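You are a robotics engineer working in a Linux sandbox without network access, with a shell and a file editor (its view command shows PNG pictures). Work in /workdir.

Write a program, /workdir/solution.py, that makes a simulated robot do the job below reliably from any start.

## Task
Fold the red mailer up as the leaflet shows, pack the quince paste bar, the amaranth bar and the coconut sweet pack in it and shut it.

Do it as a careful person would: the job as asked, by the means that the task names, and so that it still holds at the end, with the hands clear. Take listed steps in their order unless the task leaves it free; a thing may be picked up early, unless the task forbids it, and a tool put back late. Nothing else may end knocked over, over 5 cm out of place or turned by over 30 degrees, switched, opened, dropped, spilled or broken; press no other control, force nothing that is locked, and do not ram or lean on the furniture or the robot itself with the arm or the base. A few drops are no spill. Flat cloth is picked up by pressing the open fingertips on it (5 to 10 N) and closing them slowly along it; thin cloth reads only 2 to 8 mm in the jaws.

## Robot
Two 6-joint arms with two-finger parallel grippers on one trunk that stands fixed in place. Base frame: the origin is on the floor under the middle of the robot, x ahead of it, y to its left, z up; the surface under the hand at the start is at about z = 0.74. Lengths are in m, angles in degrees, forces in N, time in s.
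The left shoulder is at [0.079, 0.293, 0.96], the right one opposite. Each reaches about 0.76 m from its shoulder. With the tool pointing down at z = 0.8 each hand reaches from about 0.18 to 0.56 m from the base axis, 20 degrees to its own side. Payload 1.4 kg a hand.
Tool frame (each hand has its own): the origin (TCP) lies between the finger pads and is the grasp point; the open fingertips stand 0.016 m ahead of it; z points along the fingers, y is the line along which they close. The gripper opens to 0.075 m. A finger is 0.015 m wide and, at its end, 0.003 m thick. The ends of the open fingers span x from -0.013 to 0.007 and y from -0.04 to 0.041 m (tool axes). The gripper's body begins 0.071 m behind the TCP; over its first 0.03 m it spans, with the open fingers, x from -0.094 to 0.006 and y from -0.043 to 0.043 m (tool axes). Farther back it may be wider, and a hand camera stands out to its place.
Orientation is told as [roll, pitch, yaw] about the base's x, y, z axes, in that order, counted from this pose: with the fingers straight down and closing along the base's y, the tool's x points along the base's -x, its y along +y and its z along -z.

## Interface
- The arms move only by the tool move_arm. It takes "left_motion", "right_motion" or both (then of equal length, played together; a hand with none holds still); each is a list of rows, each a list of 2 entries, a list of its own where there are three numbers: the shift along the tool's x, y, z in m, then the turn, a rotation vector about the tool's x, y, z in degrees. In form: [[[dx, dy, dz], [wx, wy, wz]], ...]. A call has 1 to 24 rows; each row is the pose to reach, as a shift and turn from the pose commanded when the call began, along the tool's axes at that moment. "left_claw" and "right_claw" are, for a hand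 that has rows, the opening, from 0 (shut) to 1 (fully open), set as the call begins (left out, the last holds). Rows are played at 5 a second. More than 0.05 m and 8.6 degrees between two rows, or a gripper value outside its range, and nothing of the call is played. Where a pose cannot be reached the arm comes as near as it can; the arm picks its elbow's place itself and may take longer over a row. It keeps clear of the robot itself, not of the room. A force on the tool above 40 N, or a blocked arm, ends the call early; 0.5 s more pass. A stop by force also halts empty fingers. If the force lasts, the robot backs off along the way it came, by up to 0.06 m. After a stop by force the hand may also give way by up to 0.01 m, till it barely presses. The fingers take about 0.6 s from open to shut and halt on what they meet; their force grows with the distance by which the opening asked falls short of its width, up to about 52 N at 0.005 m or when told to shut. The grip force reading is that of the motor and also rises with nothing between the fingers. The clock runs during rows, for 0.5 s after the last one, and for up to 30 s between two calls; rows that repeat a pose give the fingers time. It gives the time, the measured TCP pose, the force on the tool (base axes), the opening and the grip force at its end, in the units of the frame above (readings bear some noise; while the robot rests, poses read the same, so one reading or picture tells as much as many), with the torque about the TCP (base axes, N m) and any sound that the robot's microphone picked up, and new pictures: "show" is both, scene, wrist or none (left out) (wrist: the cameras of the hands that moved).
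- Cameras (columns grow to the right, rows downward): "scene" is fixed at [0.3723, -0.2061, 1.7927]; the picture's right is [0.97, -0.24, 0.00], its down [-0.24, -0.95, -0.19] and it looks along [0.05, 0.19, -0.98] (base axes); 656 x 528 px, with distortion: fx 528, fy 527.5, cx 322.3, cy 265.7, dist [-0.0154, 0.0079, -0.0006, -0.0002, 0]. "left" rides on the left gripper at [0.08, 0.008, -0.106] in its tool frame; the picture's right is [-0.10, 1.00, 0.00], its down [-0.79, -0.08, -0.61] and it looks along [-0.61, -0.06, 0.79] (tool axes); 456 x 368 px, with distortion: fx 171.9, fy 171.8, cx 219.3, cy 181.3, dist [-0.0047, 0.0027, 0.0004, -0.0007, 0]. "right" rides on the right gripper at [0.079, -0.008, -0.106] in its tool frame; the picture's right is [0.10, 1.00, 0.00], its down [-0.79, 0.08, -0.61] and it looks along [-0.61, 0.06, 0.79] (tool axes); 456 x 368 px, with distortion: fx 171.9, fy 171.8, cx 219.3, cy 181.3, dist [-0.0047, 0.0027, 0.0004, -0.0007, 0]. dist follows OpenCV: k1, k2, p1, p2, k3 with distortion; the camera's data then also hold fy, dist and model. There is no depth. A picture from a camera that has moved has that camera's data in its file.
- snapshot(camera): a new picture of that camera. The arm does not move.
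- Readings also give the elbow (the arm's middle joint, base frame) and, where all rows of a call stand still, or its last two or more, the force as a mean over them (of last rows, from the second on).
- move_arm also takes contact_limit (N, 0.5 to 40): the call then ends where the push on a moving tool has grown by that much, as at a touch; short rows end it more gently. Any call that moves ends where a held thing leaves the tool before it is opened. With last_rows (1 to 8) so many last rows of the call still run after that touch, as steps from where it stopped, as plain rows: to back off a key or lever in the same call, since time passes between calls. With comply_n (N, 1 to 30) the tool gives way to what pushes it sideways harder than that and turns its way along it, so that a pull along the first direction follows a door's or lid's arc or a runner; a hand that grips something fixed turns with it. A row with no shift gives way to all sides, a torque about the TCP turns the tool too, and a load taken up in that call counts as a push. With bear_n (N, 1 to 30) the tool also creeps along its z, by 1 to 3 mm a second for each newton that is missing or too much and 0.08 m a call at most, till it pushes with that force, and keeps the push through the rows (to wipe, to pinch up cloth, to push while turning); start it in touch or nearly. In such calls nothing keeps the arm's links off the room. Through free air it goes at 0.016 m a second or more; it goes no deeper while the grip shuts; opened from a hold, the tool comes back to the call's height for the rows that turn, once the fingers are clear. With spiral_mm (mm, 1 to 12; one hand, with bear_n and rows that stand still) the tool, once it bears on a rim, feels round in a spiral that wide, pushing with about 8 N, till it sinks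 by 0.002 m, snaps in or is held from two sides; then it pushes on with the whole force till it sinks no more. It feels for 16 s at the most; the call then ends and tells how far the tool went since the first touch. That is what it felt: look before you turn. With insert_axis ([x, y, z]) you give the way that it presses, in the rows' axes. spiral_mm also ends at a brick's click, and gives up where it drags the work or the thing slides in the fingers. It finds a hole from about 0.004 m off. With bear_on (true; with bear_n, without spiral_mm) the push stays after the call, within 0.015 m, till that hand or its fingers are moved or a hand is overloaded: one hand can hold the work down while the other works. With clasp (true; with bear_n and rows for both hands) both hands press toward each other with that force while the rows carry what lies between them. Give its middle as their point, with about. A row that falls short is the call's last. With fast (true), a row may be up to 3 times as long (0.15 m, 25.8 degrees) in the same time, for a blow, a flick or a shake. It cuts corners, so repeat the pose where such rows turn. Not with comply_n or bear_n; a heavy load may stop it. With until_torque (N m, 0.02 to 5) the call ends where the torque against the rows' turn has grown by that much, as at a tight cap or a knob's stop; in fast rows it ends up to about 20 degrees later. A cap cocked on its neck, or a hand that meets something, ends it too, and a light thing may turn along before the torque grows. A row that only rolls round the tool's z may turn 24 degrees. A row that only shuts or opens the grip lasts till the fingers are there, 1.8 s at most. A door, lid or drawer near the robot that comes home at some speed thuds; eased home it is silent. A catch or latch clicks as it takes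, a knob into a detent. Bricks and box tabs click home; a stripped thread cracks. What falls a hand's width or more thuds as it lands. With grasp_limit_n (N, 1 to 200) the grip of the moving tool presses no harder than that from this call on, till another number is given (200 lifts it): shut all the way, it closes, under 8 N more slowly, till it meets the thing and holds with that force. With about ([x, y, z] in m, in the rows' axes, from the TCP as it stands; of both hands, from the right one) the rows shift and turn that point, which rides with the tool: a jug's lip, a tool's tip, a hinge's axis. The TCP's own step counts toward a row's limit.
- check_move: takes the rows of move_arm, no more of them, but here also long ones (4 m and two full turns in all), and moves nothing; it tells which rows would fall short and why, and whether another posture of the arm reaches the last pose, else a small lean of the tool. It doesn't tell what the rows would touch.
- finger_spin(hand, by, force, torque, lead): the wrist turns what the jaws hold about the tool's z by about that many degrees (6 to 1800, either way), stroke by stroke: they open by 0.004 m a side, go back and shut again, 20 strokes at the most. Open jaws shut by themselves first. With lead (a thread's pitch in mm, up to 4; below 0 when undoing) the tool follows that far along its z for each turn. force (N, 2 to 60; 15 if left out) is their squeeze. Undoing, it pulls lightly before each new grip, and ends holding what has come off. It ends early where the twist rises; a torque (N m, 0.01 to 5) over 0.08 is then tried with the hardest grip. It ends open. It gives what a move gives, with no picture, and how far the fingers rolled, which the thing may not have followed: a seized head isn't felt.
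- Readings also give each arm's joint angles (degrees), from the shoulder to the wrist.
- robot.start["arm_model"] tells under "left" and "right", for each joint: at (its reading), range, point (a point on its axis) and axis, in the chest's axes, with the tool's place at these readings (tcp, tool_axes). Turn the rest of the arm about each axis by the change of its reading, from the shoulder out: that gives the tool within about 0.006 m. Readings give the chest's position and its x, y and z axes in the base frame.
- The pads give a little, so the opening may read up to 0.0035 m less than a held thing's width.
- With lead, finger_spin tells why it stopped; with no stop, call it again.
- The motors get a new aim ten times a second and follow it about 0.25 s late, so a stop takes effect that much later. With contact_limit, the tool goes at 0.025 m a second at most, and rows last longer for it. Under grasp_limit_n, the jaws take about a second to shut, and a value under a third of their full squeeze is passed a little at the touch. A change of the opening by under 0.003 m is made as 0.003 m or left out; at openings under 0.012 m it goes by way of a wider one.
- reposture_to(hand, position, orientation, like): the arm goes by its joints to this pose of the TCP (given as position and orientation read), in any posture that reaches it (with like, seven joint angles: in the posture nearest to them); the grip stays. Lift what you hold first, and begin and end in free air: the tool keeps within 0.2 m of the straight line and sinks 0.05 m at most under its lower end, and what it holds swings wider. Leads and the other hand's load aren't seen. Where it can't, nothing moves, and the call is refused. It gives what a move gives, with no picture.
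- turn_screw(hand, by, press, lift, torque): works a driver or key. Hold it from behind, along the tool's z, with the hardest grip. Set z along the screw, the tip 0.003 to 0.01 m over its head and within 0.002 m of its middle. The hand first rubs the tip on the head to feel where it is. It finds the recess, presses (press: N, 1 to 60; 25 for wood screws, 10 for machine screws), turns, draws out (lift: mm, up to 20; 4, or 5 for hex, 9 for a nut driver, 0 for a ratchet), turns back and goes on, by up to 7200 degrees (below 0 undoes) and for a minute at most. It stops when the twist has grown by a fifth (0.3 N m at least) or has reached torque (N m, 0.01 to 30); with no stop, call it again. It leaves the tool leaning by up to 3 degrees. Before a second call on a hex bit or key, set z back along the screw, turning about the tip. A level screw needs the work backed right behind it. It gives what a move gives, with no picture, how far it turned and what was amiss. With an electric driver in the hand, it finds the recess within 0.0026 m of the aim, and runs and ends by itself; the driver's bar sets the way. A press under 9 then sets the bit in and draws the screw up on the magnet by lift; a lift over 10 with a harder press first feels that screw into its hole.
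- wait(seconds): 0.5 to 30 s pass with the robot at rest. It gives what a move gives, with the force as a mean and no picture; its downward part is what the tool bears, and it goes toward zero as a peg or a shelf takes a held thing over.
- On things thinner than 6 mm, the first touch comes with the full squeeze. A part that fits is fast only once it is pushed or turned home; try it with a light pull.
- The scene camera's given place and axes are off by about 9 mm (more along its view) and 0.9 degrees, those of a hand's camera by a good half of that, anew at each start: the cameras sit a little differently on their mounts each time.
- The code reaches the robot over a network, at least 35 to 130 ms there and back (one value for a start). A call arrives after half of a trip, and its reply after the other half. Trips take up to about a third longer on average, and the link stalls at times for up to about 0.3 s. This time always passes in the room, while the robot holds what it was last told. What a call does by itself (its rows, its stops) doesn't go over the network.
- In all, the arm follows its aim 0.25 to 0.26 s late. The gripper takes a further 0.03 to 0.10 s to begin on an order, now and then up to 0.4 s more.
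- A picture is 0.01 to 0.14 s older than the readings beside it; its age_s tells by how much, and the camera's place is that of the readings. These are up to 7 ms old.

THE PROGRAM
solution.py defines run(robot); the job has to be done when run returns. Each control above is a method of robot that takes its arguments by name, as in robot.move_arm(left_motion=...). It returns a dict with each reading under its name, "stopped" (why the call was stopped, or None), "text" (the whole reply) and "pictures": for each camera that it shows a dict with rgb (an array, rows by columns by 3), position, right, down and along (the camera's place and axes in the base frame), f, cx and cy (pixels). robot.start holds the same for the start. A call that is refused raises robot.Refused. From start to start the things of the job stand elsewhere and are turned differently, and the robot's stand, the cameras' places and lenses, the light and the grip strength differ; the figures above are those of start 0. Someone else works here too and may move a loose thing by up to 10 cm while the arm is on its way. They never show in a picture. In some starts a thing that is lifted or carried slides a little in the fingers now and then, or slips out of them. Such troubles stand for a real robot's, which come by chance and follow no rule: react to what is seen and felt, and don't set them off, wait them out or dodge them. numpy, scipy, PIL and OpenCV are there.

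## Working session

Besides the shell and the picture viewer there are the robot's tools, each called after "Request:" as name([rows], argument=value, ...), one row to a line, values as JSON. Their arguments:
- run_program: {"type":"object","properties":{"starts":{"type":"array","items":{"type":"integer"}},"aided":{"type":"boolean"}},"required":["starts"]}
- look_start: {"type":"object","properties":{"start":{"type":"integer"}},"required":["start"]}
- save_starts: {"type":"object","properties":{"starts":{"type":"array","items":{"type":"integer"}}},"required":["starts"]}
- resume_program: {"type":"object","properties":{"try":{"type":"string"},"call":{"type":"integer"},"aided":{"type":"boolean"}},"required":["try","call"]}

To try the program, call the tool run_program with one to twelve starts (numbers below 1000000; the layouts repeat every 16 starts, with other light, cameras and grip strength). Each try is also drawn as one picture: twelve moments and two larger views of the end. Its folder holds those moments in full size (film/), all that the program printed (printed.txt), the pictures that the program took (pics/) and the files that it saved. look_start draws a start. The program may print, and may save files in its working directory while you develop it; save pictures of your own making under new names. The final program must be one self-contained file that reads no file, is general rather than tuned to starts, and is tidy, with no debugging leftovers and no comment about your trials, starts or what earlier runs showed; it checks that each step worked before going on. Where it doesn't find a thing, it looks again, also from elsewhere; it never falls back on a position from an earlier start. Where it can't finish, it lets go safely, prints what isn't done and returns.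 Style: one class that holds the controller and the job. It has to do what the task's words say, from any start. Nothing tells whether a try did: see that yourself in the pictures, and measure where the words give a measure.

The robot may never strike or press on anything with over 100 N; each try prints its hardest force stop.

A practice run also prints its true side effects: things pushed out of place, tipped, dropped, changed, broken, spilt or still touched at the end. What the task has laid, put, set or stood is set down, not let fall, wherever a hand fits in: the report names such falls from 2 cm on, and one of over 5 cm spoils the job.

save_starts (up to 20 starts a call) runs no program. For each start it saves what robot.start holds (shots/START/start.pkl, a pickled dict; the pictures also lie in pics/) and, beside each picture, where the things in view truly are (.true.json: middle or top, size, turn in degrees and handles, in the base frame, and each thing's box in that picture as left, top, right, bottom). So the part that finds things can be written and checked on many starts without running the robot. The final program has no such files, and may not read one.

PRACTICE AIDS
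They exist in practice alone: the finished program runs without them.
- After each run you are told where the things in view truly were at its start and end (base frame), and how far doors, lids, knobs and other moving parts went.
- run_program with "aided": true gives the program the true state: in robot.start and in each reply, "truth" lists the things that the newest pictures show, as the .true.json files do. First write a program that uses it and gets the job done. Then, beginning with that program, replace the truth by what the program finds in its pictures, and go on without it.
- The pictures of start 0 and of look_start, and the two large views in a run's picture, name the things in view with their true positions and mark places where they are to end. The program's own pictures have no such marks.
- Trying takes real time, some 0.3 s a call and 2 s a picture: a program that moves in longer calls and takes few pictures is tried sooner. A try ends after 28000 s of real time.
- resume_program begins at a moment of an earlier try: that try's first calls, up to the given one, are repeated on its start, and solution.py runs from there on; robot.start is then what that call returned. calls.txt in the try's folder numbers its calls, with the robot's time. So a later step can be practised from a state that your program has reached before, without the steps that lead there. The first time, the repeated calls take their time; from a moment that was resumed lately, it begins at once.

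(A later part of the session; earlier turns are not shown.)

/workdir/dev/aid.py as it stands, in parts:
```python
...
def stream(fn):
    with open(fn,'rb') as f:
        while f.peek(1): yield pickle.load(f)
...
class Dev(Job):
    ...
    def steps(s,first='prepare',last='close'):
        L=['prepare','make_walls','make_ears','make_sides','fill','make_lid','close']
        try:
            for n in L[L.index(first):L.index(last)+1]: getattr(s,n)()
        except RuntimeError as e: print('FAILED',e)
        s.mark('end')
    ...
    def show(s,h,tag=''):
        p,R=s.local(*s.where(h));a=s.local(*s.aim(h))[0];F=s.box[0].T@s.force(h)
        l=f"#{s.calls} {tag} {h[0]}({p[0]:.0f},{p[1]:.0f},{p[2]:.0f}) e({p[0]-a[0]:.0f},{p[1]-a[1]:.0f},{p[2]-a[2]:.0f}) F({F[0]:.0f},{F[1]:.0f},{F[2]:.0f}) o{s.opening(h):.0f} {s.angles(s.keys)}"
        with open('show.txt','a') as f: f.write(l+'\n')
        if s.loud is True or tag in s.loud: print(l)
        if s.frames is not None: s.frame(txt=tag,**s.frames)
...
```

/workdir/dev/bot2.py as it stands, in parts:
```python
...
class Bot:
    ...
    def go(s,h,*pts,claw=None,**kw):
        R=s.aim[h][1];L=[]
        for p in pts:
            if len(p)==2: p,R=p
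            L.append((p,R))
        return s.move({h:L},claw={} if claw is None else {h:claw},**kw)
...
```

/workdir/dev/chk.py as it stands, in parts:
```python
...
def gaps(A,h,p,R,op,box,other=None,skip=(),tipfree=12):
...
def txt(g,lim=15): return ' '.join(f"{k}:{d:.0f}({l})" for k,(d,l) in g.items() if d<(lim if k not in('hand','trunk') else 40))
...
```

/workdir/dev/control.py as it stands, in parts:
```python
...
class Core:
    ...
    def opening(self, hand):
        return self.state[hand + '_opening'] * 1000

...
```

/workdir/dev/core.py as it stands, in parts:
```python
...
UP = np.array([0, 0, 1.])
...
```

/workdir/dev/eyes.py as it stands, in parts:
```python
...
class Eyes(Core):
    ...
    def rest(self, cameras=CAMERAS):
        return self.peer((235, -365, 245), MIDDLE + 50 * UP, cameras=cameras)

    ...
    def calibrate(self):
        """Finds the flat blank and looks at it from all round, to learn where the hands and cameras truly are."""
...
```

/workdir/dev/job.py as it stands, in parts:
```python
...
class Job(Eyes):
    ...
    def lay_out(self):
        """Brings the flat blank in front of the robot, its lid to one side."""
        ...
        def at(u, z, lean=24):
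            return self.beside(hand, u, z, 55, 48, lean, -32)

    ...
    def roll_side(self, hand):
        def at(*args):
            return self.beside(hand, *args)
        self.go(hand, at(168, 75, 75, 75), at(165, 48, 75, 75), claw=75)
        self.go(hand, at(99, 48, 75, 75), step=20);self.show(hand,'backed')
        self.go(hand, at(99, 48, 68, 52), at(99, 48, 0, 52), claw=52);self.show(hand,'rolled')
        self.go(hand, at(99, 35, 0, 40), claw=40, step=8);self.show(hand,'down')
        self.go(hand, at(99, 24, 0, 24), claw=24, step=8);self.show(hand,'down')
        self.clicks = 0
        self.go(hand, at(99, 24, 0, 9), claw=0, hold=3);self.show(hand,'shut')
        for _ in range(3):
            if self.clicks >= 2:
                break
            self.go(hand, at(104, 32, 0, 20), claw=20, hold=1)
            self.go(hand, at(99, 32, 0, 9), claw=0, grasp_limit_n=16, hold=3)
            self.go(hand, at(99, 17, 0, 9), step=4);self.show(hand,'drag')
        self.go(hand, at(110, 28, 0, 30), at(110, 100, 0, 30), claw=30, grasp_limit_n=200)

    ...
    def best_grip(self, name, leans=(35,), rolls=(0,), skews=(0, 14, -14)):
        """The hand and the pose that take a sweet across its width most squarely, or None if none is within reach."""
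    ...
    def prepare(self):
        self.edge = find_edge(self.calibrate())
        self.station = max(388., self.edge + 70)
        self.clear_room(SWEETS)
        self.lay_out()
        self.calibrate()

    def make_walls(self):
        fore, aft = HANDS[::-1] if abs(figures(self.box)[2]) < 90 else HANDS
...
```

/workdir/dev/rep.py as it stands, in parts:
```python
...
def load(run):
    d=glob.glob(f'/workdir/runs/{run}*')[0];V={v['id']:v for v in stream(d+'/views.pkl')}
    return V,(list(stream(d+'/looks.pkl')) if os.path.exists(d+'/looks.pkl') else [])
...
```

```bash
cd /workdir; cat dev/geo.py; ls runs | tail -8; ls runs/071_start2 runs/071_start2/film; grep -B1 -A22 ' lift' runs/069_start0/show.txt | cut -c1-200 | head -40
```

```text
"""Articulated mailer + gripper models, clearance and a painter's viewer (box frame, mm)."""
import numpy as np,cv2
from k2 import *
def _sym(h): return h+[(-u,v) for u,v in h[::-1] if u]
# name: (parent, point on hinge, axis, outline)
PAN={'base':(None,None,None,_sym([(98.2,-59),(98.2,59)])),
 'F':('base',(0,-59),(-1,0),_sym([(0,-107.5),(5,-108.7),(9,-112),(10.3,-117),(96,-117),(96,-59)])),
 'B':('base',(0,59),(1,0),_sym([(96,59),(96,116.9)])),
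 'L':('B',(0,116.9),(1,0),_sym([(88.3,116.9),(88.3,231.6)])),
 'T':('L',(0,231.6),(1,0),_sym([(83.5,231.6),(83.5,264.5),(82,272),(77.6,278.6),(71,283),(63.5,284.5)]))}
for k,s in (('r',1),('l',-1)):
    m=lambda P:[(s*u,v) for u,v in P][::s]
    ear=[(94.8,62.5),(146,62.5),(150,67),(150,99.5),(125,113.5),(94.8,115.3)]
    PAN[k+'fe']=('F',(s*94.8,0),(0,-s),m([(u,-v) for u,v in ear][::-1]))
    PAN[k+'be']=('B',(s*94.8,0),(0,-s),m(ear))
    PAN[k+'o']=('base',(s*98.2,0),(0,-s),m([(98.2,-60.5),(156.3,-60.5),(156.3,60.5),(98.2,60.5)]))
    PAN[k+'t']=(k+'o',(s*156.3,0),(0,-s),m([(156.3,-57),(163,-57),(163,57),(156.3,57)]))
    PAN[k+'i']=(k+'t',(s*163,0),(0,-s),m([(163,-56.7),(219.5,-53.5),(219.5,53.5),(163,56.7)]))
    PAN[k+'w']=('L',(s*87,0),(0,-s),m([(87,120),(97,122),(110,131),(122,145),(132,159),(137,172),(137,208),(87,225)]))
def frames(A):
    T={'base':(np.eye(3),np.zeros(3))}
    for n,(par,pt,ax,_) in PAN.items():
        if par:
            R=cv2.Rodrigues(np.radians(A.get(n,0.))*np.array([*ax,0.]))[0];c=np.array([*pt,1.5]);Rp,tp=T[par]
            T[n]=(Rp@R,tp+Rp@(c-R@c))
    return T
def pt(A,n,u,v,z=1.5):
    R,t=frames(A)[n];return R@[u,v,z]+t
def hand_pts(h,op):
    """surface points in the tool frame, origin at the fingertips' middle; op: opening in mm"""
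    P=[];L=[]
    for s in (1,-1):
        for d in np.r_[0:30:3,30:88:6]:
            th=np.interp(d,[0,25,45,68,87],[3,7,16,28,28]);x0=max(-94,np.interp(d,[0,69],[-6,-94]))
            for x in np.linspace(x0,7,max(2,int((7-x0)/6))):
                for y in (op/2,min(op/2+th,max(48,op/2+3))): P.append((x,s*y,-d));L.append('fin%+d'%s)
    for d in (87,100,117,140):
        for x in np.linspace(-94,6,11):
            for y in np.linspace(-48,48,11):
                if d==87 or abs(y)>47 or x<-93 or x>5: P.append((x,y,-d));L.append('body')
    for d in range(150,230,15):
        for a in np.arange(0,6.28,.4): P.append((-44+35*np.cos(a),35*np.sin(a),-d));L.append('wrist')
    c=np.array([80,8 if h=='left' else -8,-122.])
    for d in np.array(np.meshgrid(*[[-13,0,13]]*3)).reshape(3,-1).T: P.append(c+d);L.append('cam')
    for k in np.linspace(0,1,9): P.append(c*k+(1-k)*np.array([0,0,-140]));L.append('cam')
    return np.array(P,float),np.array(L)
def clear(A,h,p,R,op,other=None):
    """least distance of the hand from each panel and the table"""
    P,L=hand_pts(h,op);W=P@R.T+p;out={}
    i=W[:,2].argmin();out['table']=(W[i,2],L[i])
    for n,(Rn,tn) in frames(A).items():
        Q=(W-tn)@Rn;O=np.array(PAN[n][3],float);a=O;b=np.roll(O,-1,0);e=b-a
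        w=Q[:,None,:2]-a;t=np.clip((w*e).sum(2)/(e*e).sum(1),0,1);d=np.linalg.norm(w-t[...,None]*e,axis=2).min(1)
        ins=(((a[:,1]>Q[:,1:2])!=(b[:,1]>Q[:,1:2]))&(w[...,0]<e[:,0]*w[...,1]/(e[:,1]+1e-9))).sum(1)%2==1
        D=np.hypot(np.where(ins,0,d),Q[:,2]-1.5)-1.5;i=D.argmin();out[n]=(D[i],L[i])
    if other is not None:
        P2,L2=hand_pts(other[0],other[3]);W2=P2@other[2].T+other[1]
        from scipy.spatial import cKDTree
        d,j=cKDTree(W2).query(W);i=d.argmin();out['hand']=(d[i],L[i]+'/'+L2[j[i]])
    return out
def near(A,h,p,R,op,other=None,lim=12):
    return ' '.join(f"{k}:{d:.0f}({l})" for k,(d,l) in clear(A,h,np.array(p,float),R,op,other).items() if d<(lim if k!='hand' else 60))
def hand_faces(h,op):
    from scipy.spatial import ConvexHull
    P,L=hand_pts(h,op);F=[]
    for l in ('fin+1','fin-1','body','wrist','cam'):
        Q=P[L==l]
        if l=='cam': Q=Q[:27]
        F+=[Q[s] for s in ConvexHull(Q,qhull_options='Qt').simplices]
    return F
def view(A,hands,az=-60,el=25,size=(420,340),sc=.85,c=(0,20,90),box=None,txt=''):
    """orthographic z-buffered view; hands: (h,p,R,op)"""
    d=-(Rz(az)@Ry(-el)@[1,0,0]);r=Rz(az)@[0,1,0];dn=np.cross(d,r);M=np.array([r,dn,d])
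    im=np.full((size[1],size[0],3),235,np.uint8);zb=np.full(im.shape[:2],1e9);yy,xx=np.mgrid[:size[1],:size[0]]
    def draw(W,col,edge):
        X=(W-c)@M.T*sc+[size[0]/2,size[1]/2,0];n=sum(np.cross(X[i]-X[0],X[i+1]-X[0]) for i in range(1,len(X)-1));n=n/(np.linalg.norm(n)+1e-9)
        m=np.zeros(im.shape[:2],np.uint8);q=[(X[:,:2]*16).astype(np.int32)];cv2.fillPoly(m,q,1,shift=4)
        if edge: cv2.polylines(m,q,True,2,1,shift=4)
        z=np.clip(X[0,2]-(n[0]*(xx-X[0,0])+n[1]*(yy-X[0,1]))/(n[2] if abs(n[2])>1e-3 else 1e-3),X[:,2].min(),X[:,2].max());k=(m>0)&(z<zb)
        im[k]=np.array(col)*(.55+.45*abs(n@[.3,.5,.81]));im[k&(m==2)]=0;zb[k]=z[k]
    draw(np.array([[-300,-170,-.5],[300,-170,-.5],[300,330,-.5],[-300,330,-.5]]),(170,210,235),1)
    Rb,tb=box or (np.eye(3),np.zeros(3))
    for n,(R,t) in frames(A).items():
        O=np.array(PAN[n][3],float);draw((np.c_[O,O[:,0]*0+1.5]@R.T+t)@Rb.T+tb,(70,70,240),1)
    for h,p,R,op in hands:
        for f in hand_faces(h,op): draw(f@R.T+p,(150,200,120) if h=='left' else (220,160,120),0)
    cv2.putText(im,txt,(4,14),0,.45,(0,0,0),1)
    return im
def sheet(ims,fn,cols=3):
    ims=ims+[ims[0]*0]*(-len(ims)%cols)
    cv2.imwrite(fn,np.vstack([np.hstack(ims[i:i+cols]) for i in range(0,len(ims),cols)]))
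066_start12
067_start12
068_start0
069_start0
070_start0
071_start10
071_start2
071_start7
runs/071_start2:
calls.txt
ckpt.pkl
film
film.png
looks.pkl
moves.txt
pics
printed.txt
show.txt
solution.py
views.pkl

runs/071_start2/film:
00_0s.png
01_27s.png
02_60s.png
03_81s.png
04_109s.png
05_144s.png
06_180s.png
07_225s.png
08_300s.png
09_329s.png
10_376s.png
11_402s.png
#255 pinch l(-56,-58,31) e(-1,1,-4) F(-1,-1,1) o2 B=89 F=89 L=-14 T=10 lbe=73 lfe=74 rbe=74 rfe=75 |-1,0,1 r-1,-0,1
#256 lift l(-56,-54,64) e(-1,1,-4) F(-1,-2,1) o2 B=88 F=83 L=-14 T=10 lbe=73 lfe=74 rbe=74 rfe=75 |-1,-3,18 r-16,-0,1
#257 under r(158,-32,25) e(2,-0,-3) F(2,2,-3) o48 B=88 F=85 L=-14 T=10 lbe=73 lfe=74 rbe=74 rfe=75 ri=3 ro=7 rt=4 |-8,-4,18 r-15,1,2
#258 lowered r(158,-32,25) e(2,-0,-3) F(2,2,-1) o48 B=87 F=89 L=-14 T=10 lbe=73 lfe=74 rbe=74 rfe=75 ri=6 ro=10 rt=7 |-2,4,1 r0,-0,1
#259 half r(137,-30,74) e(4,2,-5) F(1,3,-5) o48 B=82 F=88 L=-14 T=10 lbe=73 lfe=74 rbe=78 rfe=84 ri=2 ro=45 rt=4 |-0,6,1 r0,-1,0
#260 up r(87,-33,103) e(3,-1,-3) F(3,1,-0) o48 B=82 F=88 L=-14 T=10 lbe=73 lfe=74 rbe=90 rfe=90 ri=2 ro=90 rt=4 |-0,6,1 r0,-1,0
#261 over r(34,-30,92) e(-0,2,3) F(3,-2,4) o48 B=82 F=88 L=-14 T=10 lbe=73 lfe=74 rbe=91 rfe=90 ri=23 ro=90 rt=61 |-1,6,1 r0,-0,0
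#262 off r(154,-32,100) e(-0,-0,0) F(-1,0,1) o48 B=82 F=88 L=-14 T=10 lbe=73 lfe=74 rbe=79 rfe=84 ri=8 ro=45 rt=28 |-1,6,0 r0,-0,0
#264 backed r(92,-12,85) e(2,3,1) F(7,-2,3) o75 B=82 F=88 L=-14 T=10 lbe=73 lfe=74 rbe=90 rfe=90 ri=7 ro=90 rt=28 |-3,8,0 r0,0,1
#265 rolled r(72,-12,51) e(-1,3,3) F(2,-1,1) o52 B=82 F=88 L=-14 T=10 lbe=73 lfe=74 rbe=90 rfe=90 ri=44 ro=90 rt=66 |-3,8,0 r0,0,2
#266 down r(78,-12,38) e(-1,3,3) F(0,0,4) o40 B=83 F=88 L=-14 T=10 lbe=73 lfe=74 rbe=90 rfe=90 ri=57 ro=90 rt=75 |-3,8,0 r0,0,2
#267 down r(87,-12,26) e(0,3,2) F(-0,0,2) o24 B=84 F=88 L=-14 T=10 lbe=73 lfe=74 rbe=89 rfe=89 ri=76 ro=89 rt=84 |-3,8,0 r0,0,2
#268 shut r(94,-12,26) e(-1,3,2) F(-0,-1,4) o9 B=84 F=88 L=-14 T=10 lbe=73 lfe=74 rbe=90 rfe=90 ri=111 ro=90 rt=69 |-3,8,0 r0,0,2
#271 drag r(95,-12,23) e(0,3,6) F(1,-4,18) o9 B=84 F=88 L=-14 T=10 lbe=73 lfe=74 rbe=90 rfe=90 ri=102 ro=90 rt=79 |-3,8,0 r0,0,1
#274 drag r(97,-17,25) e(2,-2,8) F(2,-7,28) o9 B=84 F=88 L=-14 T=10 lbe=73 lfe=74 rbe=90 rfe=90 ri=101 ro=90 rt=80 |-2,8,0 r0,0,1
#277 drag r(97,-16,25) e(2,-1,8) F(1,-8,30) o9 B=84 F=88 L=-14 T=10 lbe=73 lfe=74 rbe=90 rfe=90 ri=102 ro=90 rt=79 |-2,7,0 r0,0,1
#286 pinch r(55,-59,35) e(-0,-0,-0) F(1,-2,1) o3 B=88 F=89 L=-14 T=10 lbe=73 lfe=74 rbe=90 rfe=90 ri=101 ro=90 rt=78 |-0,0,1 r0,-0,0
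#287 lift r(56,-56,67) e(1,-1,-1) F(1,-2,-0) o3 B=88 F=89 L=-14 T=10 lbe=73 lfe=74 rbe=90 rfe=90 ri=101 ro=90 rt=78 |1,-4,22 r-11,-0,-0
#288 under l(-160,-32,23) e(-4,0,-5) F(-2,3,-4) o48 B=88 F=89 L=-14 T=10 lbe=73 lfe=74 li=3 lo=6 lt=3 rbe=90 rfe=90 ri=101 ro=90 rt=78 |7,-5,20 r-11,-1,-1
#289 lowered l(-160,-32,23) e(-3,0,-5) F(-3,2,-2) o48 B=88 F=90 L=-14 T=10 lbe=73 lfe=74 li=7 lo=9 lt=8 rbe=90 rfe=90 ri=101 ro=90 rt=78 |1,2,1 r0,0,-0
#290 half l(-142,-28,67) e(-8,4,-11) F(-3,4,-3) o48 B=87 F=88 L=-14 T=10 lbe=81 lfe=83 li=3 lo=39 lt=5 rbe=90 rfe=90 ri=101 ro=90 rt=78 |-1,7,1 r-0,1,-0
#291 up l(-86,-32,99) e(-2,-0,-6) F(-2,-1,-1) o48 B=88 F=88 L=-14 T=10 lbe=90 lfe=90 li=3 lo=90 lt=4 rbe=90 rfe=90 ri=101 ro=90 rt=78 |-1,6,1 r0,1,0
#292 over l(-34,-30,86) e(0,2,-3) F(-2,-1,3) o48 B=88 F=88 L=-14 T=10 lbe=90 lfe=90 li=11 lo=90 lt=76 rbe=90 rfe=90 ri=101 ro=90 rt=78 |-0,6,1 r0,0,0
#293 off l(-155,-31,98) e(-0,1,-2) F(-0,-2,1) o48 B=88 F=89 L=-14 T=10 lbe=84 lfe=85 li=2 lo=45 lt=36 rbe=90 rfe=90 ri=101 ro=90 rt=78 |-0,6,0 r0,0,0
#295 backed l(-92,-13,82) e(-3,2,-2) F(-7,-1,5) o75 B=88 F=89 L=-14 T=10 lbe=90 lfe=90 li=1 lo=90 lt=36 rbe=90 rfe=90 ri=101 ro=90 rt=78 |0,6,0 r0,0,-0
#296 rolled l(-73,-12,46) e(0,3,-2) F(-3,-2,1) o52 B=88 F=89 L=-14 T=10 lbe=90 lfe=90 li=12 lo=90 lt=99 rbe=90 rfe=90 ri=101 ro=90 rt=78 |2,7,-0 r0,0,-1
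#297 down l(-79,-11,35) e(-0,4,-0) F(-0,1,4) o40 B=88 F=89 L=-14 T=10 lbe=90 lfe=90 li=32 lo=90 lt=100 rbe=90 rfe=90 ri=101 ro=90 rt=78 |2,7,-0 r0,0,-1
#298 down l(-88,-11,24) e(-1,4,0) F(-2,-4,10) o24 B=88 F=89 L=-14 T=10 lbe=90 lfe=90 li=59 lo=90 lt=99 rbe=90 rfe=90 ri=101 ro=90 rt=78 |2,7,-0 r0,0,-1
#299 shut l(-94,-11,24) e(0,4,0) F(-2,-3,8) o9 B=87 F=89 L=-14 T=10 lbe=90 lfe=90 li=108 lo=90 lt=72 rbe=90 rfe=90 ri=101 ro=90 rt=78 |2,7,0 r0,0,-1
#302 drag l(-96,-13,20) e(-1,2,3) F(-2,-7,20) o10 B=88 F=89 L=-14 T=10 lbe=90 lfe=90 li=100 lo=90 lt=80 rbe=90 rfe=90 ri=102 ro=90 rt=78 |1,7,0 r-0,-0,-1
#317 gripped l(-441,108,13) e(-2,1,6) F(0,-0,1) o44 B=89 F=89 L=-13 T=10 lbe=90 lfe=90 li=99 lo=90 lt=80 rbe=90 rfe=90 ri=102 ro=90 rt=78 |0,-0,0 r-0,0,0
#319 down l(54,14,15) e(2,10,2) F(-4,-3,10) o46 B=89 F=89 L=-13 T=10 lbe=90 lfe=90 li=99 lo=90 lt=80 rbe=90 rfe=90 ri=102 ro=90 rt=78 |0,1,-0 r0,0,0
#334 gripped l(-378,18,10) e(-1,0,3) F(0,-0,0) o44 B=89 F=89 L=-13 T=10 lbe=90 lfe=90 li=99 lo=90 lt=80 rbe=90 rfe=90 ri=102 ro=90 rt=78 |-0,0,0 r-0,0,0
#336 down l(-52,7,13) e(0,3,0) F(-0,-2,8) o45 B=89 F=89 L=-13 T=10 lbe=90 lfe=90 li=99 lo=90 lt=80 rbe=90 rfe=90 ri=102 ro=90 rt=78 |0,0,-0 r-0,0,-0
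#351 gripped r(394,33,6) e(-0,-0,-1) F(-0,-0,0) o44 B=89 F=89 L=-13 T=10 lbe=90 lfe=90 li=99 lo=90 lt=80 rbe=90 rfe=90 ri=102 ro=90 rt=78 |-0,0,-0 r0,0,0
#353 down r(-1,2,13) e(-1,-2,0) F(0,-1,1) o44 B=89 F=89 L=-13 T=10 lbe=90 lfe=90 li=99 lo=90 lt=80 rbe=90 rfe=90 ri=102 ro=90 rt=78 |-0,0,-0 r0,0,0
#362 pinched r(39,-69,37) e(-1,-1,-1) F(0,1,-0) o3 B=89 F=88 L=-12 T=10 lbe=90 lfe=90 li=99 lo=90 lt=80 rbe=90 rfe=90 ri=102 ro=90 rt=77 |1,-2,13 r12,-0,-0
#363 turned r(39,-69,37) e(-1,-0,-1) F(-1,2,1) o3 B=89 F=88 L=-12 T=10 lbe=90 lfe=90 li=99 lo=90 lt=80 rbe=90 rfe=90 ri=102 ro=90 rt=77 |1,-1,13 r12,-0,-0
#371 hold l(-46,83,142) e(0,0,-2) F(0,-2,1) o2 B=89 F=89 L=-14 T=3 lbe=90 lfe=90 li=99 lo=90 lt=80 rbe=90 rfe=90 ri=102 ro=90 rt=77 |0,-1,0 r-0,0,0
#372 swept r(62,79,112) e(3,-5,-3) F(3,-5,1) o48 B=89 F=89 L=-16 T=4 lbe=90 lfe=90 li=99 lo=90 lt=80 rbe=90 rfe=90 ri=102 ro=90 rt=77 rw=154 |-5,-6,0 r0,0,-0
```

```bash
cd /workdir; grep -h heard runs/0[5-7]*/printed.txt | head -30; grep -i -A3 'truly\|tab' runs/071_start10/printed.txt | head -20; python - <<'E'
import json,glob
d=json.load(open(sorted(glob.glob('/workdir/pics/*scene.true.json')+glob.glob('/workdir/shots/*/*scene.true.json')+glob.glob('/workdir/start0/pics/*true*'))[0]))
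T=d if isinstance(d,list) else d.get('things',d)
for t in T: print(str(t)[:330])
E
```

```text
   ># 4 heard: click, click
   ># 48 heard: click, click
   ># 23 heard: click, click
   ># 44 heard: click, click
   ># 275 heard: click, click
   ># 302 heard: click, click
   ># 220 heard: click, click
   ># 248 heard: click, click
   ># 224 heard: click, click
   ># 252 heard: click, clickTraceback (most recent call last):
  File "<stdin>", line 2, in <module>
IndexError: list index out of range
```

```bash
cd /workdir; python - <<'E'
s=open('dev/job.py').read()
old=s[s.index("        self.go(hand, at(99, 24, 0, 24), claw=24, step=8)"):s.index("        self.go(hand, at(110, 28, 0, 30), at(110, 100")]
new='''        self.go(hand, at(99, 22, 0, 33), at(99, 11, 0, 33), claw=33, step=8);self.show(hand,'down')
        self.clicks = 0
        for _ in range(4):
            if self.opening(hand) > 11:
                self.go(hand, at(101, 11, 0, 24), claw=24, hold=1)
                self.go(hand, at(99, 12, 0, 9), at(99, 15, 0, 9), claw=0, grasp_limit_n=200, hold=3);self.show(hand,'shut')
            if self.clicks < 2 and self.opening(hand) <= 11:
                self.go(hand, at(104, 20, 0, 20), at(104, 32, 0, 20), claw=20, hold=1)
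                self.go(hand, at(99, 32, 0, 9), claw=0, grasp_limit_n=16, hold=3)
                self.go(hand, at(99, 17, 0, 9), step=4);self.show(hand,'drag')
            if self.clicks >= 2:
                break
'''
s=s.replace(old,new)
s=s.replace("        self.lay_out()\n        self.calibrate()\n","        self.lay_out()\n        self.calibrate()\n        self.rest(())\n")
open('dev/job.py','w').write(s)
E
cat > solution.py <<'E'
import sys
sys.path.insert(0,'/workdir/dev')
from aid import *
def run(robot):
    b=Dev(robot);b.cheat=True;b.loud=('down','shut','drag');b.keys=('rt','ri','ro','lt','li','lo','B')
    b.steps('make_sides','make_sides')
E
```

```text
(no output)
```

Request:
resume_program(try="071_start2", call=223, aided=true)

```text
start 2: the program ran to its end; ended at 389 s after 23 calls; force stops 0; side effects: none; picture: runs/072_start2/film.png
truly, at the start (base frame, m): red mailer middle [0.446, -0.118, 0.741], turned -89.0 degrees; quince paste bar middle [0.678, 0.136, 0.75], turned -60.0 degrees; red mailer inside top [0.45, -0.118, 0.743], turned -89.0 degrees; amaranth bar middle [0.52, 0.244, 0.749], turned 161.0 degrees; coconut sweet pack middle [0.603, -0.348, 0.749], turned -165.0 degrees; red mailer front wall middle [0.358, -0.119, 0.741], turned to 0.0 degrees (shut 90.0, open 0.0); red mailer right front ear middle [0.361, -0.24, 0.741], turned to -0.0 degrees (shut 90.0, open 0.0); red mailer right outer wall middle [0.447, -0.246, 0.741], turned to -0.0 degrees (shut 90.0, open 0.0); red mailer right wall top middle [0.448, -0.278, 0.741], turned to 0.0 degrees (shut 90.0, open 0.0); red mailer left front ear middle [0.358, 0.002, 0.741], turned to -0.0 degrees (shut 90.0, open 0.0); red mailer right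 inner wall middle [0.448, -0.31, 0.741], turned to 0.0 degrees (shut 90.0, open 0.0); red mailer left outer wall middle [0.445, 0.009, 0.741], turned to -0.0 degrees (shut 90.0, open 0.0); red mailer back wall middle [0.534, -0.117, 0.741], turned to -0.0 degrees (shut 90.0, open 0.0); red mailer right back ear middle [0.534, -0.238, 0.741], turned to 0.0 degrees (shut 90.0, open 0.0); red mailer left wall top middle [0.444, 0.041, 0.741], turned to 0.0 degrees (shut 90.0, open 0.0); red mailer left inner wall middle [0.444, 0.073, 0.741], turned to 0.0 degrees (shut 90.0, open 0.0)
truly, at the end (base frame, m): red mailer middle [0.397, -0.008, 0.799], turned -88.0 degrees; quince paste bar middle [0.511, 0.435, 0.75], turned -85.0 degrees; red mailer inside top [0.4, -0.008, 0.795], turned -88.0 degrees; amaranth bar middle [0.414, 0.38, 0.749], turned 90.0 degrees; coconut sweet pack middle [0.399, -0.387, 0.749], turned -90.0 degrees; red mailer left inner wall middle [0.394, 0.183, 0.8], turned to 1.0 degrees (shut 90.0, open 0.0); red mailer left wall top middle [0.393, 0.152, 0.799], turned to 1.1 degrees (shut 90.0, open 0.0); red mailer right front ear middle [0.421, -0.107, 0.842], turned to 79.9 degrees (shut 90.0, open 0.0); red mailer left front ear middle [0.415, 0.093, 0.843], turned to 77.4 degrees (shut 90.0, open 0.0); red mailer left outer wall middle [0.394, 0.119, 0.799], turned to 1.0 degrees (shut 90.0, open 0.0); red mailer right outer wall middle [0.422, -0.125, 0.804], turned to 49.9 degrees (shut 90.0, open 0.0); red mailer right wall top middle [0.448, -0.142, 0.81], turned to 49.9 degrees (shut 90.0, open 0.0); red mailer right inner wall middle [0.466, -0.117, 0.815], turned to 45.3 degrees (shut 90.0, open 0.0); red mailer front wall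 middle [0.409, -0.008, 0.867], turned to 81.7 degrees (shut 90.0, open 0.0); red mailer right back ear middle [0.438, -0.106, 0.771], turned to 81.8 degrees (shut 90.0, open 0.0); red mailer left back ear middle [0.432, 0.095, 0.77], turned to 73.5 degrees (shut 90.0, open 0.0)
truly, parts that move: red mailer front wall turns from 90 (shut) to 0 (open) degrees: 0 at the start, 0 to 140.8 on the way, 81.7 at the end; red mailer right front ear turns from 90 (shut) to 0 (open) degrees: -0 at the start, -12.6 to 134.4 on the way, 79.9 at the end; red mailer right outer wall turns from 90 (shut) to 0 (open) degrees: -0 at the start, -0.7 to 90.5 on the way, 49.9 at the end; red mailer right wall top turns from 90 (shut) to 0 (open) degrees: 0 at the start, -0.1 to 98.4 on the way, 49.9 at the end; red mailer left front ear turns from 90 (shut) to 0 (open) degrees: -0 at the start, -12.6 to 139.6 on the way, 77.4 at the end; red mailer right inner wall turns from 90 (shut) to 0 (open) degrees: 0 at the start, 0 to 87.1 on the way, 45.3 at the end; red mailer left outer wall turns from 90 (shut) to 0 (open) degrees: -0 at the start, -0.1 to 2.1 on the way, 1 at the end; red mailer back wall turns from 90 (shut) to 0 (open) degrees: -0 at the start, -0 to 161.5 on the way, 85.5 at the end
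resumed 0.3 223
== lock the right side @223 t=356
#237 down r(78,-12,40) e(-1,3,5) F(0,-0,4) o40 B=84 li=0 lo=0 lt=0 ri=38 ro=90 rt=89 |-2,8,0 r0,0,2
#238 down r(81,-12,14) e(-1,3,3) F(1,-0,3) o32 B=86 li=0 lo=0 lt=0 ri=57 ro=90 rt=98 |-2,8,0 r0,0,2
   ># 239 stopped in row 2 (right hand): the held thing left the tool; the commanded pose is now the measured one
While trying to lock the right side: a hand was stopped.
look T=16(22) rbe=82(75) ro=50(0) rt=50(-0) ri=45(0) [396.  -8. -88.] err [11. 10. -3.] 0.21 2s
CHEAT
FAILED could not lock the right side
== end @243 t=388
```

```bash
cd /workdir; cat runs/072_start2/moves.txt | tail -9 | cut -c1-220; tail -8 runs/072_start2/calls.txt | cut -c1-200; ls runs/072_start2/film runs/072_start2/pics
```

```text
  235 roll_side:233 r e[2 4 6] dq[-0.4 -0.8  0.1 -0.7  0.3  0.4] F[10 -2  6]
  236 roll_side:234 r e[-1  2  6] dq[-0.  -0.8 -0.2  0.4  0.3  0.2] F[ 3 -2  3]
  237 roll_side:235 r e[-1  3  5] dq[ 0.  -0.7 -0.1  0.1  0.5  0.4] F[0 0 4]
  238 roll_side:236 r e[-1  3  3] dq[ 0.2 -0.2 -0.5  0.3  0.8  0.2] F[1 0 3]
  239 roll_side:240 r e[-3  4  5] dq[ 0.3 -0.4 -0.3 -0.2  0.7  0.6] F[ 1 -1  1]
  240 withdraw:431 l e[ 0 -1 -1] dq[ 0.1 -0.1  0.4 -0.4  0.1  0.2] F[0 1 0] r e[0 0 0] dq[-0.  -0.1  0.4 -0.6 -0.1 -0. ] F[-1  1  0]
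  241 withdraw:435 l e[ 0  0 -3] dq[ 0.1  0.2  0.5 -0.6  0.2  0.1] F[ 1  0 -2]
  242 withdraw:435 r e[ 0 -2  0] dq[-0.  -0.2  0.2  0.3 -0.4  0.1] F[ 0  1 -2]
  243 peer:19 l e[-2  0  1] dq[-0.1  0.1 -0.5  0.7  0.6 -0.5] F[-1  1  1] r e[1 1 1] dq[-0.4  0.7 -0.6  0.5 -0.3 -0.4] F[1 1 1]
239 381.3 s move_arm
240 382.8 s move_arm
241 384.2 s move_arm
242 385.7 s move_arm
243 387.9 s move_arm
244 388.2 s snapshot
245 388.5 s snapshot
246 388.7 s snapshot
runs/072_start2/film:
00_0s.png
01_27s.png
02_47s.png
03_74s.png
04_94s.png
05_122s.png
06_147s.png
07_183s.png
08_221s.png
09_279s.png
10_336s.png
11_389s.png

runs/072_start2/pics:
282_scene.json
282_scene.png
283_left.json
283_left.png
284_right.json
284_right.png
```

View /workdir/runs/072_start2/film.png

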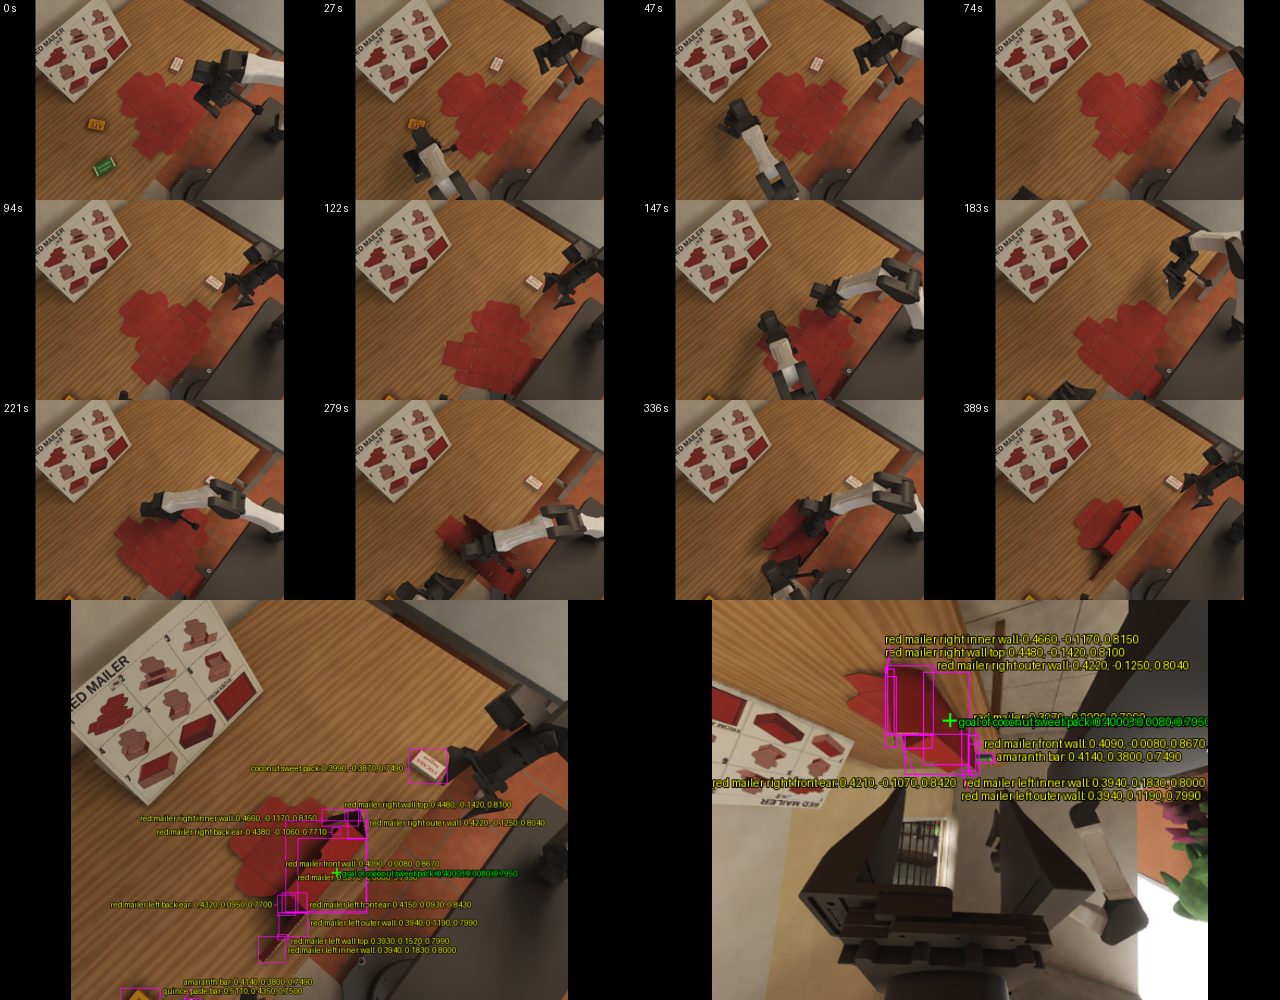

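```bash
cd /workdir; grep -h '>#\|>' runs/*/printed.txt | sed 's/^ *>#* *[0-9]* *//' | sed 's/[0-9][0-9.]*/N/g' | cut -c1-150 | sort | uniq -c | sort -rn | head -30
```

```text
     20 stops so far: N, the hardest at N N
     10 left hand out of reach, approached as far as the arm can: row N (row N: the arm would meet the robot's body; short by N m and 
     10 heard: click, click
     10   File "<frozen runpy>", line N, in _run_module_as_main
     10   File "<frozen runpy>", line N, in _run_code
      8 stopped in row N (left hand): the force on the tool passed its limit at N N (the readings are from after the stop); the commanded pose is now the meas
      7 the left forearm leant on something, up to N N
      7 stopped in row N (right hand): the force on the tool passed its limit at N N (the readings are from after the stop); the commanded pose is now the mea
      6 left hand out of reach, approached as far as the arm can: row N (row N: the arm would meet the other arm; short by N m and N
      4 the right forearm leant on something, up to N N
      3 the left wrist leant on something, up to N N
      3 stopped in row N (right hand): the held thing left the tool; the commanded pose is now the measured one
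      3 left hand out of reach, approached as far as the arm can: row N (row N: the arm would meet the robot's body; short by N m and N degrees)
      2 right hand out of reach, approached as far as the arm can: row N (row N: the arm would meet the other arm; short by N m and N degrees)
      1 stopped in row N (right hand): the force on the tool passed its limit at N N (the readings are from after the stop); the commande
      1 stopped in row N (left hand): the held thing left the tool; the commanded pose is now the measured one
      1 right hand out of reach, approached as far as the arm can: row N (row N: the arm would meet the other arm; short by N m and N
      1 right hand out of reach, approached as far as the arm can: row N (row N: the arm can't take that pose from this posture; short by N m and N degrees)
      1 right hand out of reach, approached as far as the arm can: row N (row N: joint N at its end (N is at the shoulder); short by N m and N degrees)
```

```bash
cd /workdir; sed -n '/pack the quince/,$p' runs/071_start7/printed.txt | cut -c1-200 | head -12; grep -n 'take' runs/071_start7/moves.txt | tail -3 | cut -c1-200; cd dev; python - <<'E'
from aid import *
import chk
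L=list(stream('/workdir/runs/071_start7/ckpt.pkl'))
d=[x for x in L if x[2]==255][-1][3]
class B(Job):
    def __init__(s): pass
b=B();vars(b).update(d);print(b.sweets,b.edge)
h,p,R=b.best_grip('quince paste bar');print(h,p,R.round(2))
for z in (75,32,0):
    g=chk.gaps({},h,p+z*UP,R,75,(np.eye(3),np.zeros(3)),skip=geo.PAN);print(chk.txt(g,500),g['trunk'])
    print((p+z*UP+R@[80,0,-122]),(p+z*UP+R@[-44,0,-180]))
E
```

```text
== pack the quince paste bar @255 t=389
   ># 261 left hand out of reach, approached as far as the arm can: row 1 (row 1: the arm would meet the robot's body; short by 0.011 m and 
   ># 262 left hand out of reach, approached as far as the arm can: row 1 (row 1: the arm would meet the robot's body; short by 0.008 m and 
look  [399.  -2. -89.] err [-1. -0.  0.] 0.85 0s
   ># 271 left hand out of reach, approached as far as the arm can: row 1 (row 1: the arm would meet the robot's body; short by 0.011 m and 
   ># 272 left hand out of reach, approached as far as the arm can: row 1 (row 1: the arm would meet the robot's body; short by 0.006 m and 
look  [399.  -2. -89.] err [-1. -0.  0.] 0.85 1s
   ># 281 left hand out of reach, approached as far as the arm can: row 1 (row 1: the arm would meet the robot's body; short by 0.015 m and 
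   ># 282 left hand out of reach, approached as far as the arm can: row 1 (row 1: the arm would meet the robot's body; short by 0.007 m and 
look  [399.  -2. -89.] err [-1.  0.  0.] 0.85 1s
   ># 291 left hand out of reach, approached as far as the arm can: row 1 (row 1: the arm would meet the robot's body; short by 0.012 m and 
   ># 292 left hand out of reach, approached as far as the arm can: row 1 (row 1: the arm would meet the robot's body; short by 0.007 m and 
216:  302 take:359 l e[ 0  0 65] dq[ -0.3 -21.1  -5.7  26.9  -0.5  -0.4] F[ 0 -1  0]
217:  303 take:363 l e[0 0 0] dq[-0. -0.  0. -0. -0. -0.] F[1 0 1]
218:  304 take:364 l e[ 1  0 -2] dq[ 0.2  0.   0.5 -0.4  0.1  0.2] F[ 0  1 -2]
{'quince paste bar': array([264.2, 490.5,  46.5]), 'amaranth bar': array([408. , 458.8,  97.8]), 'coconut sweet pack': array([ 418.5, -379.8,   -0.5])} 180.0
left [264.2 490.5   7. ] [[-0.6 -0.7  0.4]
 [-0.6  0.7  0.4]
 [-0.6  0.  -0.8]]
table:88(fin+1) trunk:0(cam) room:21([-42  -9 154   0  93   4]) (np.float64(0.0), np.str_('cam'))
[171.  392.2 136.1] [218.  441.8 254.7]
table:45(fin+1) trunk:18(cam) room:17([-42   3 158 -16  93   4]) (np.float64(17.564181418316853), np.str_('cam'))
[171.  392.2  93.1] [218.  441.8 211.7]
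table:13(fin+1) trunk:37(arm) room:15([-42  14 160 -28  93   4]) (np.float64(36.63457364715099), np.str_('arm'))
[171.  392.2  61.1] [218.  441.8 179.7]
```

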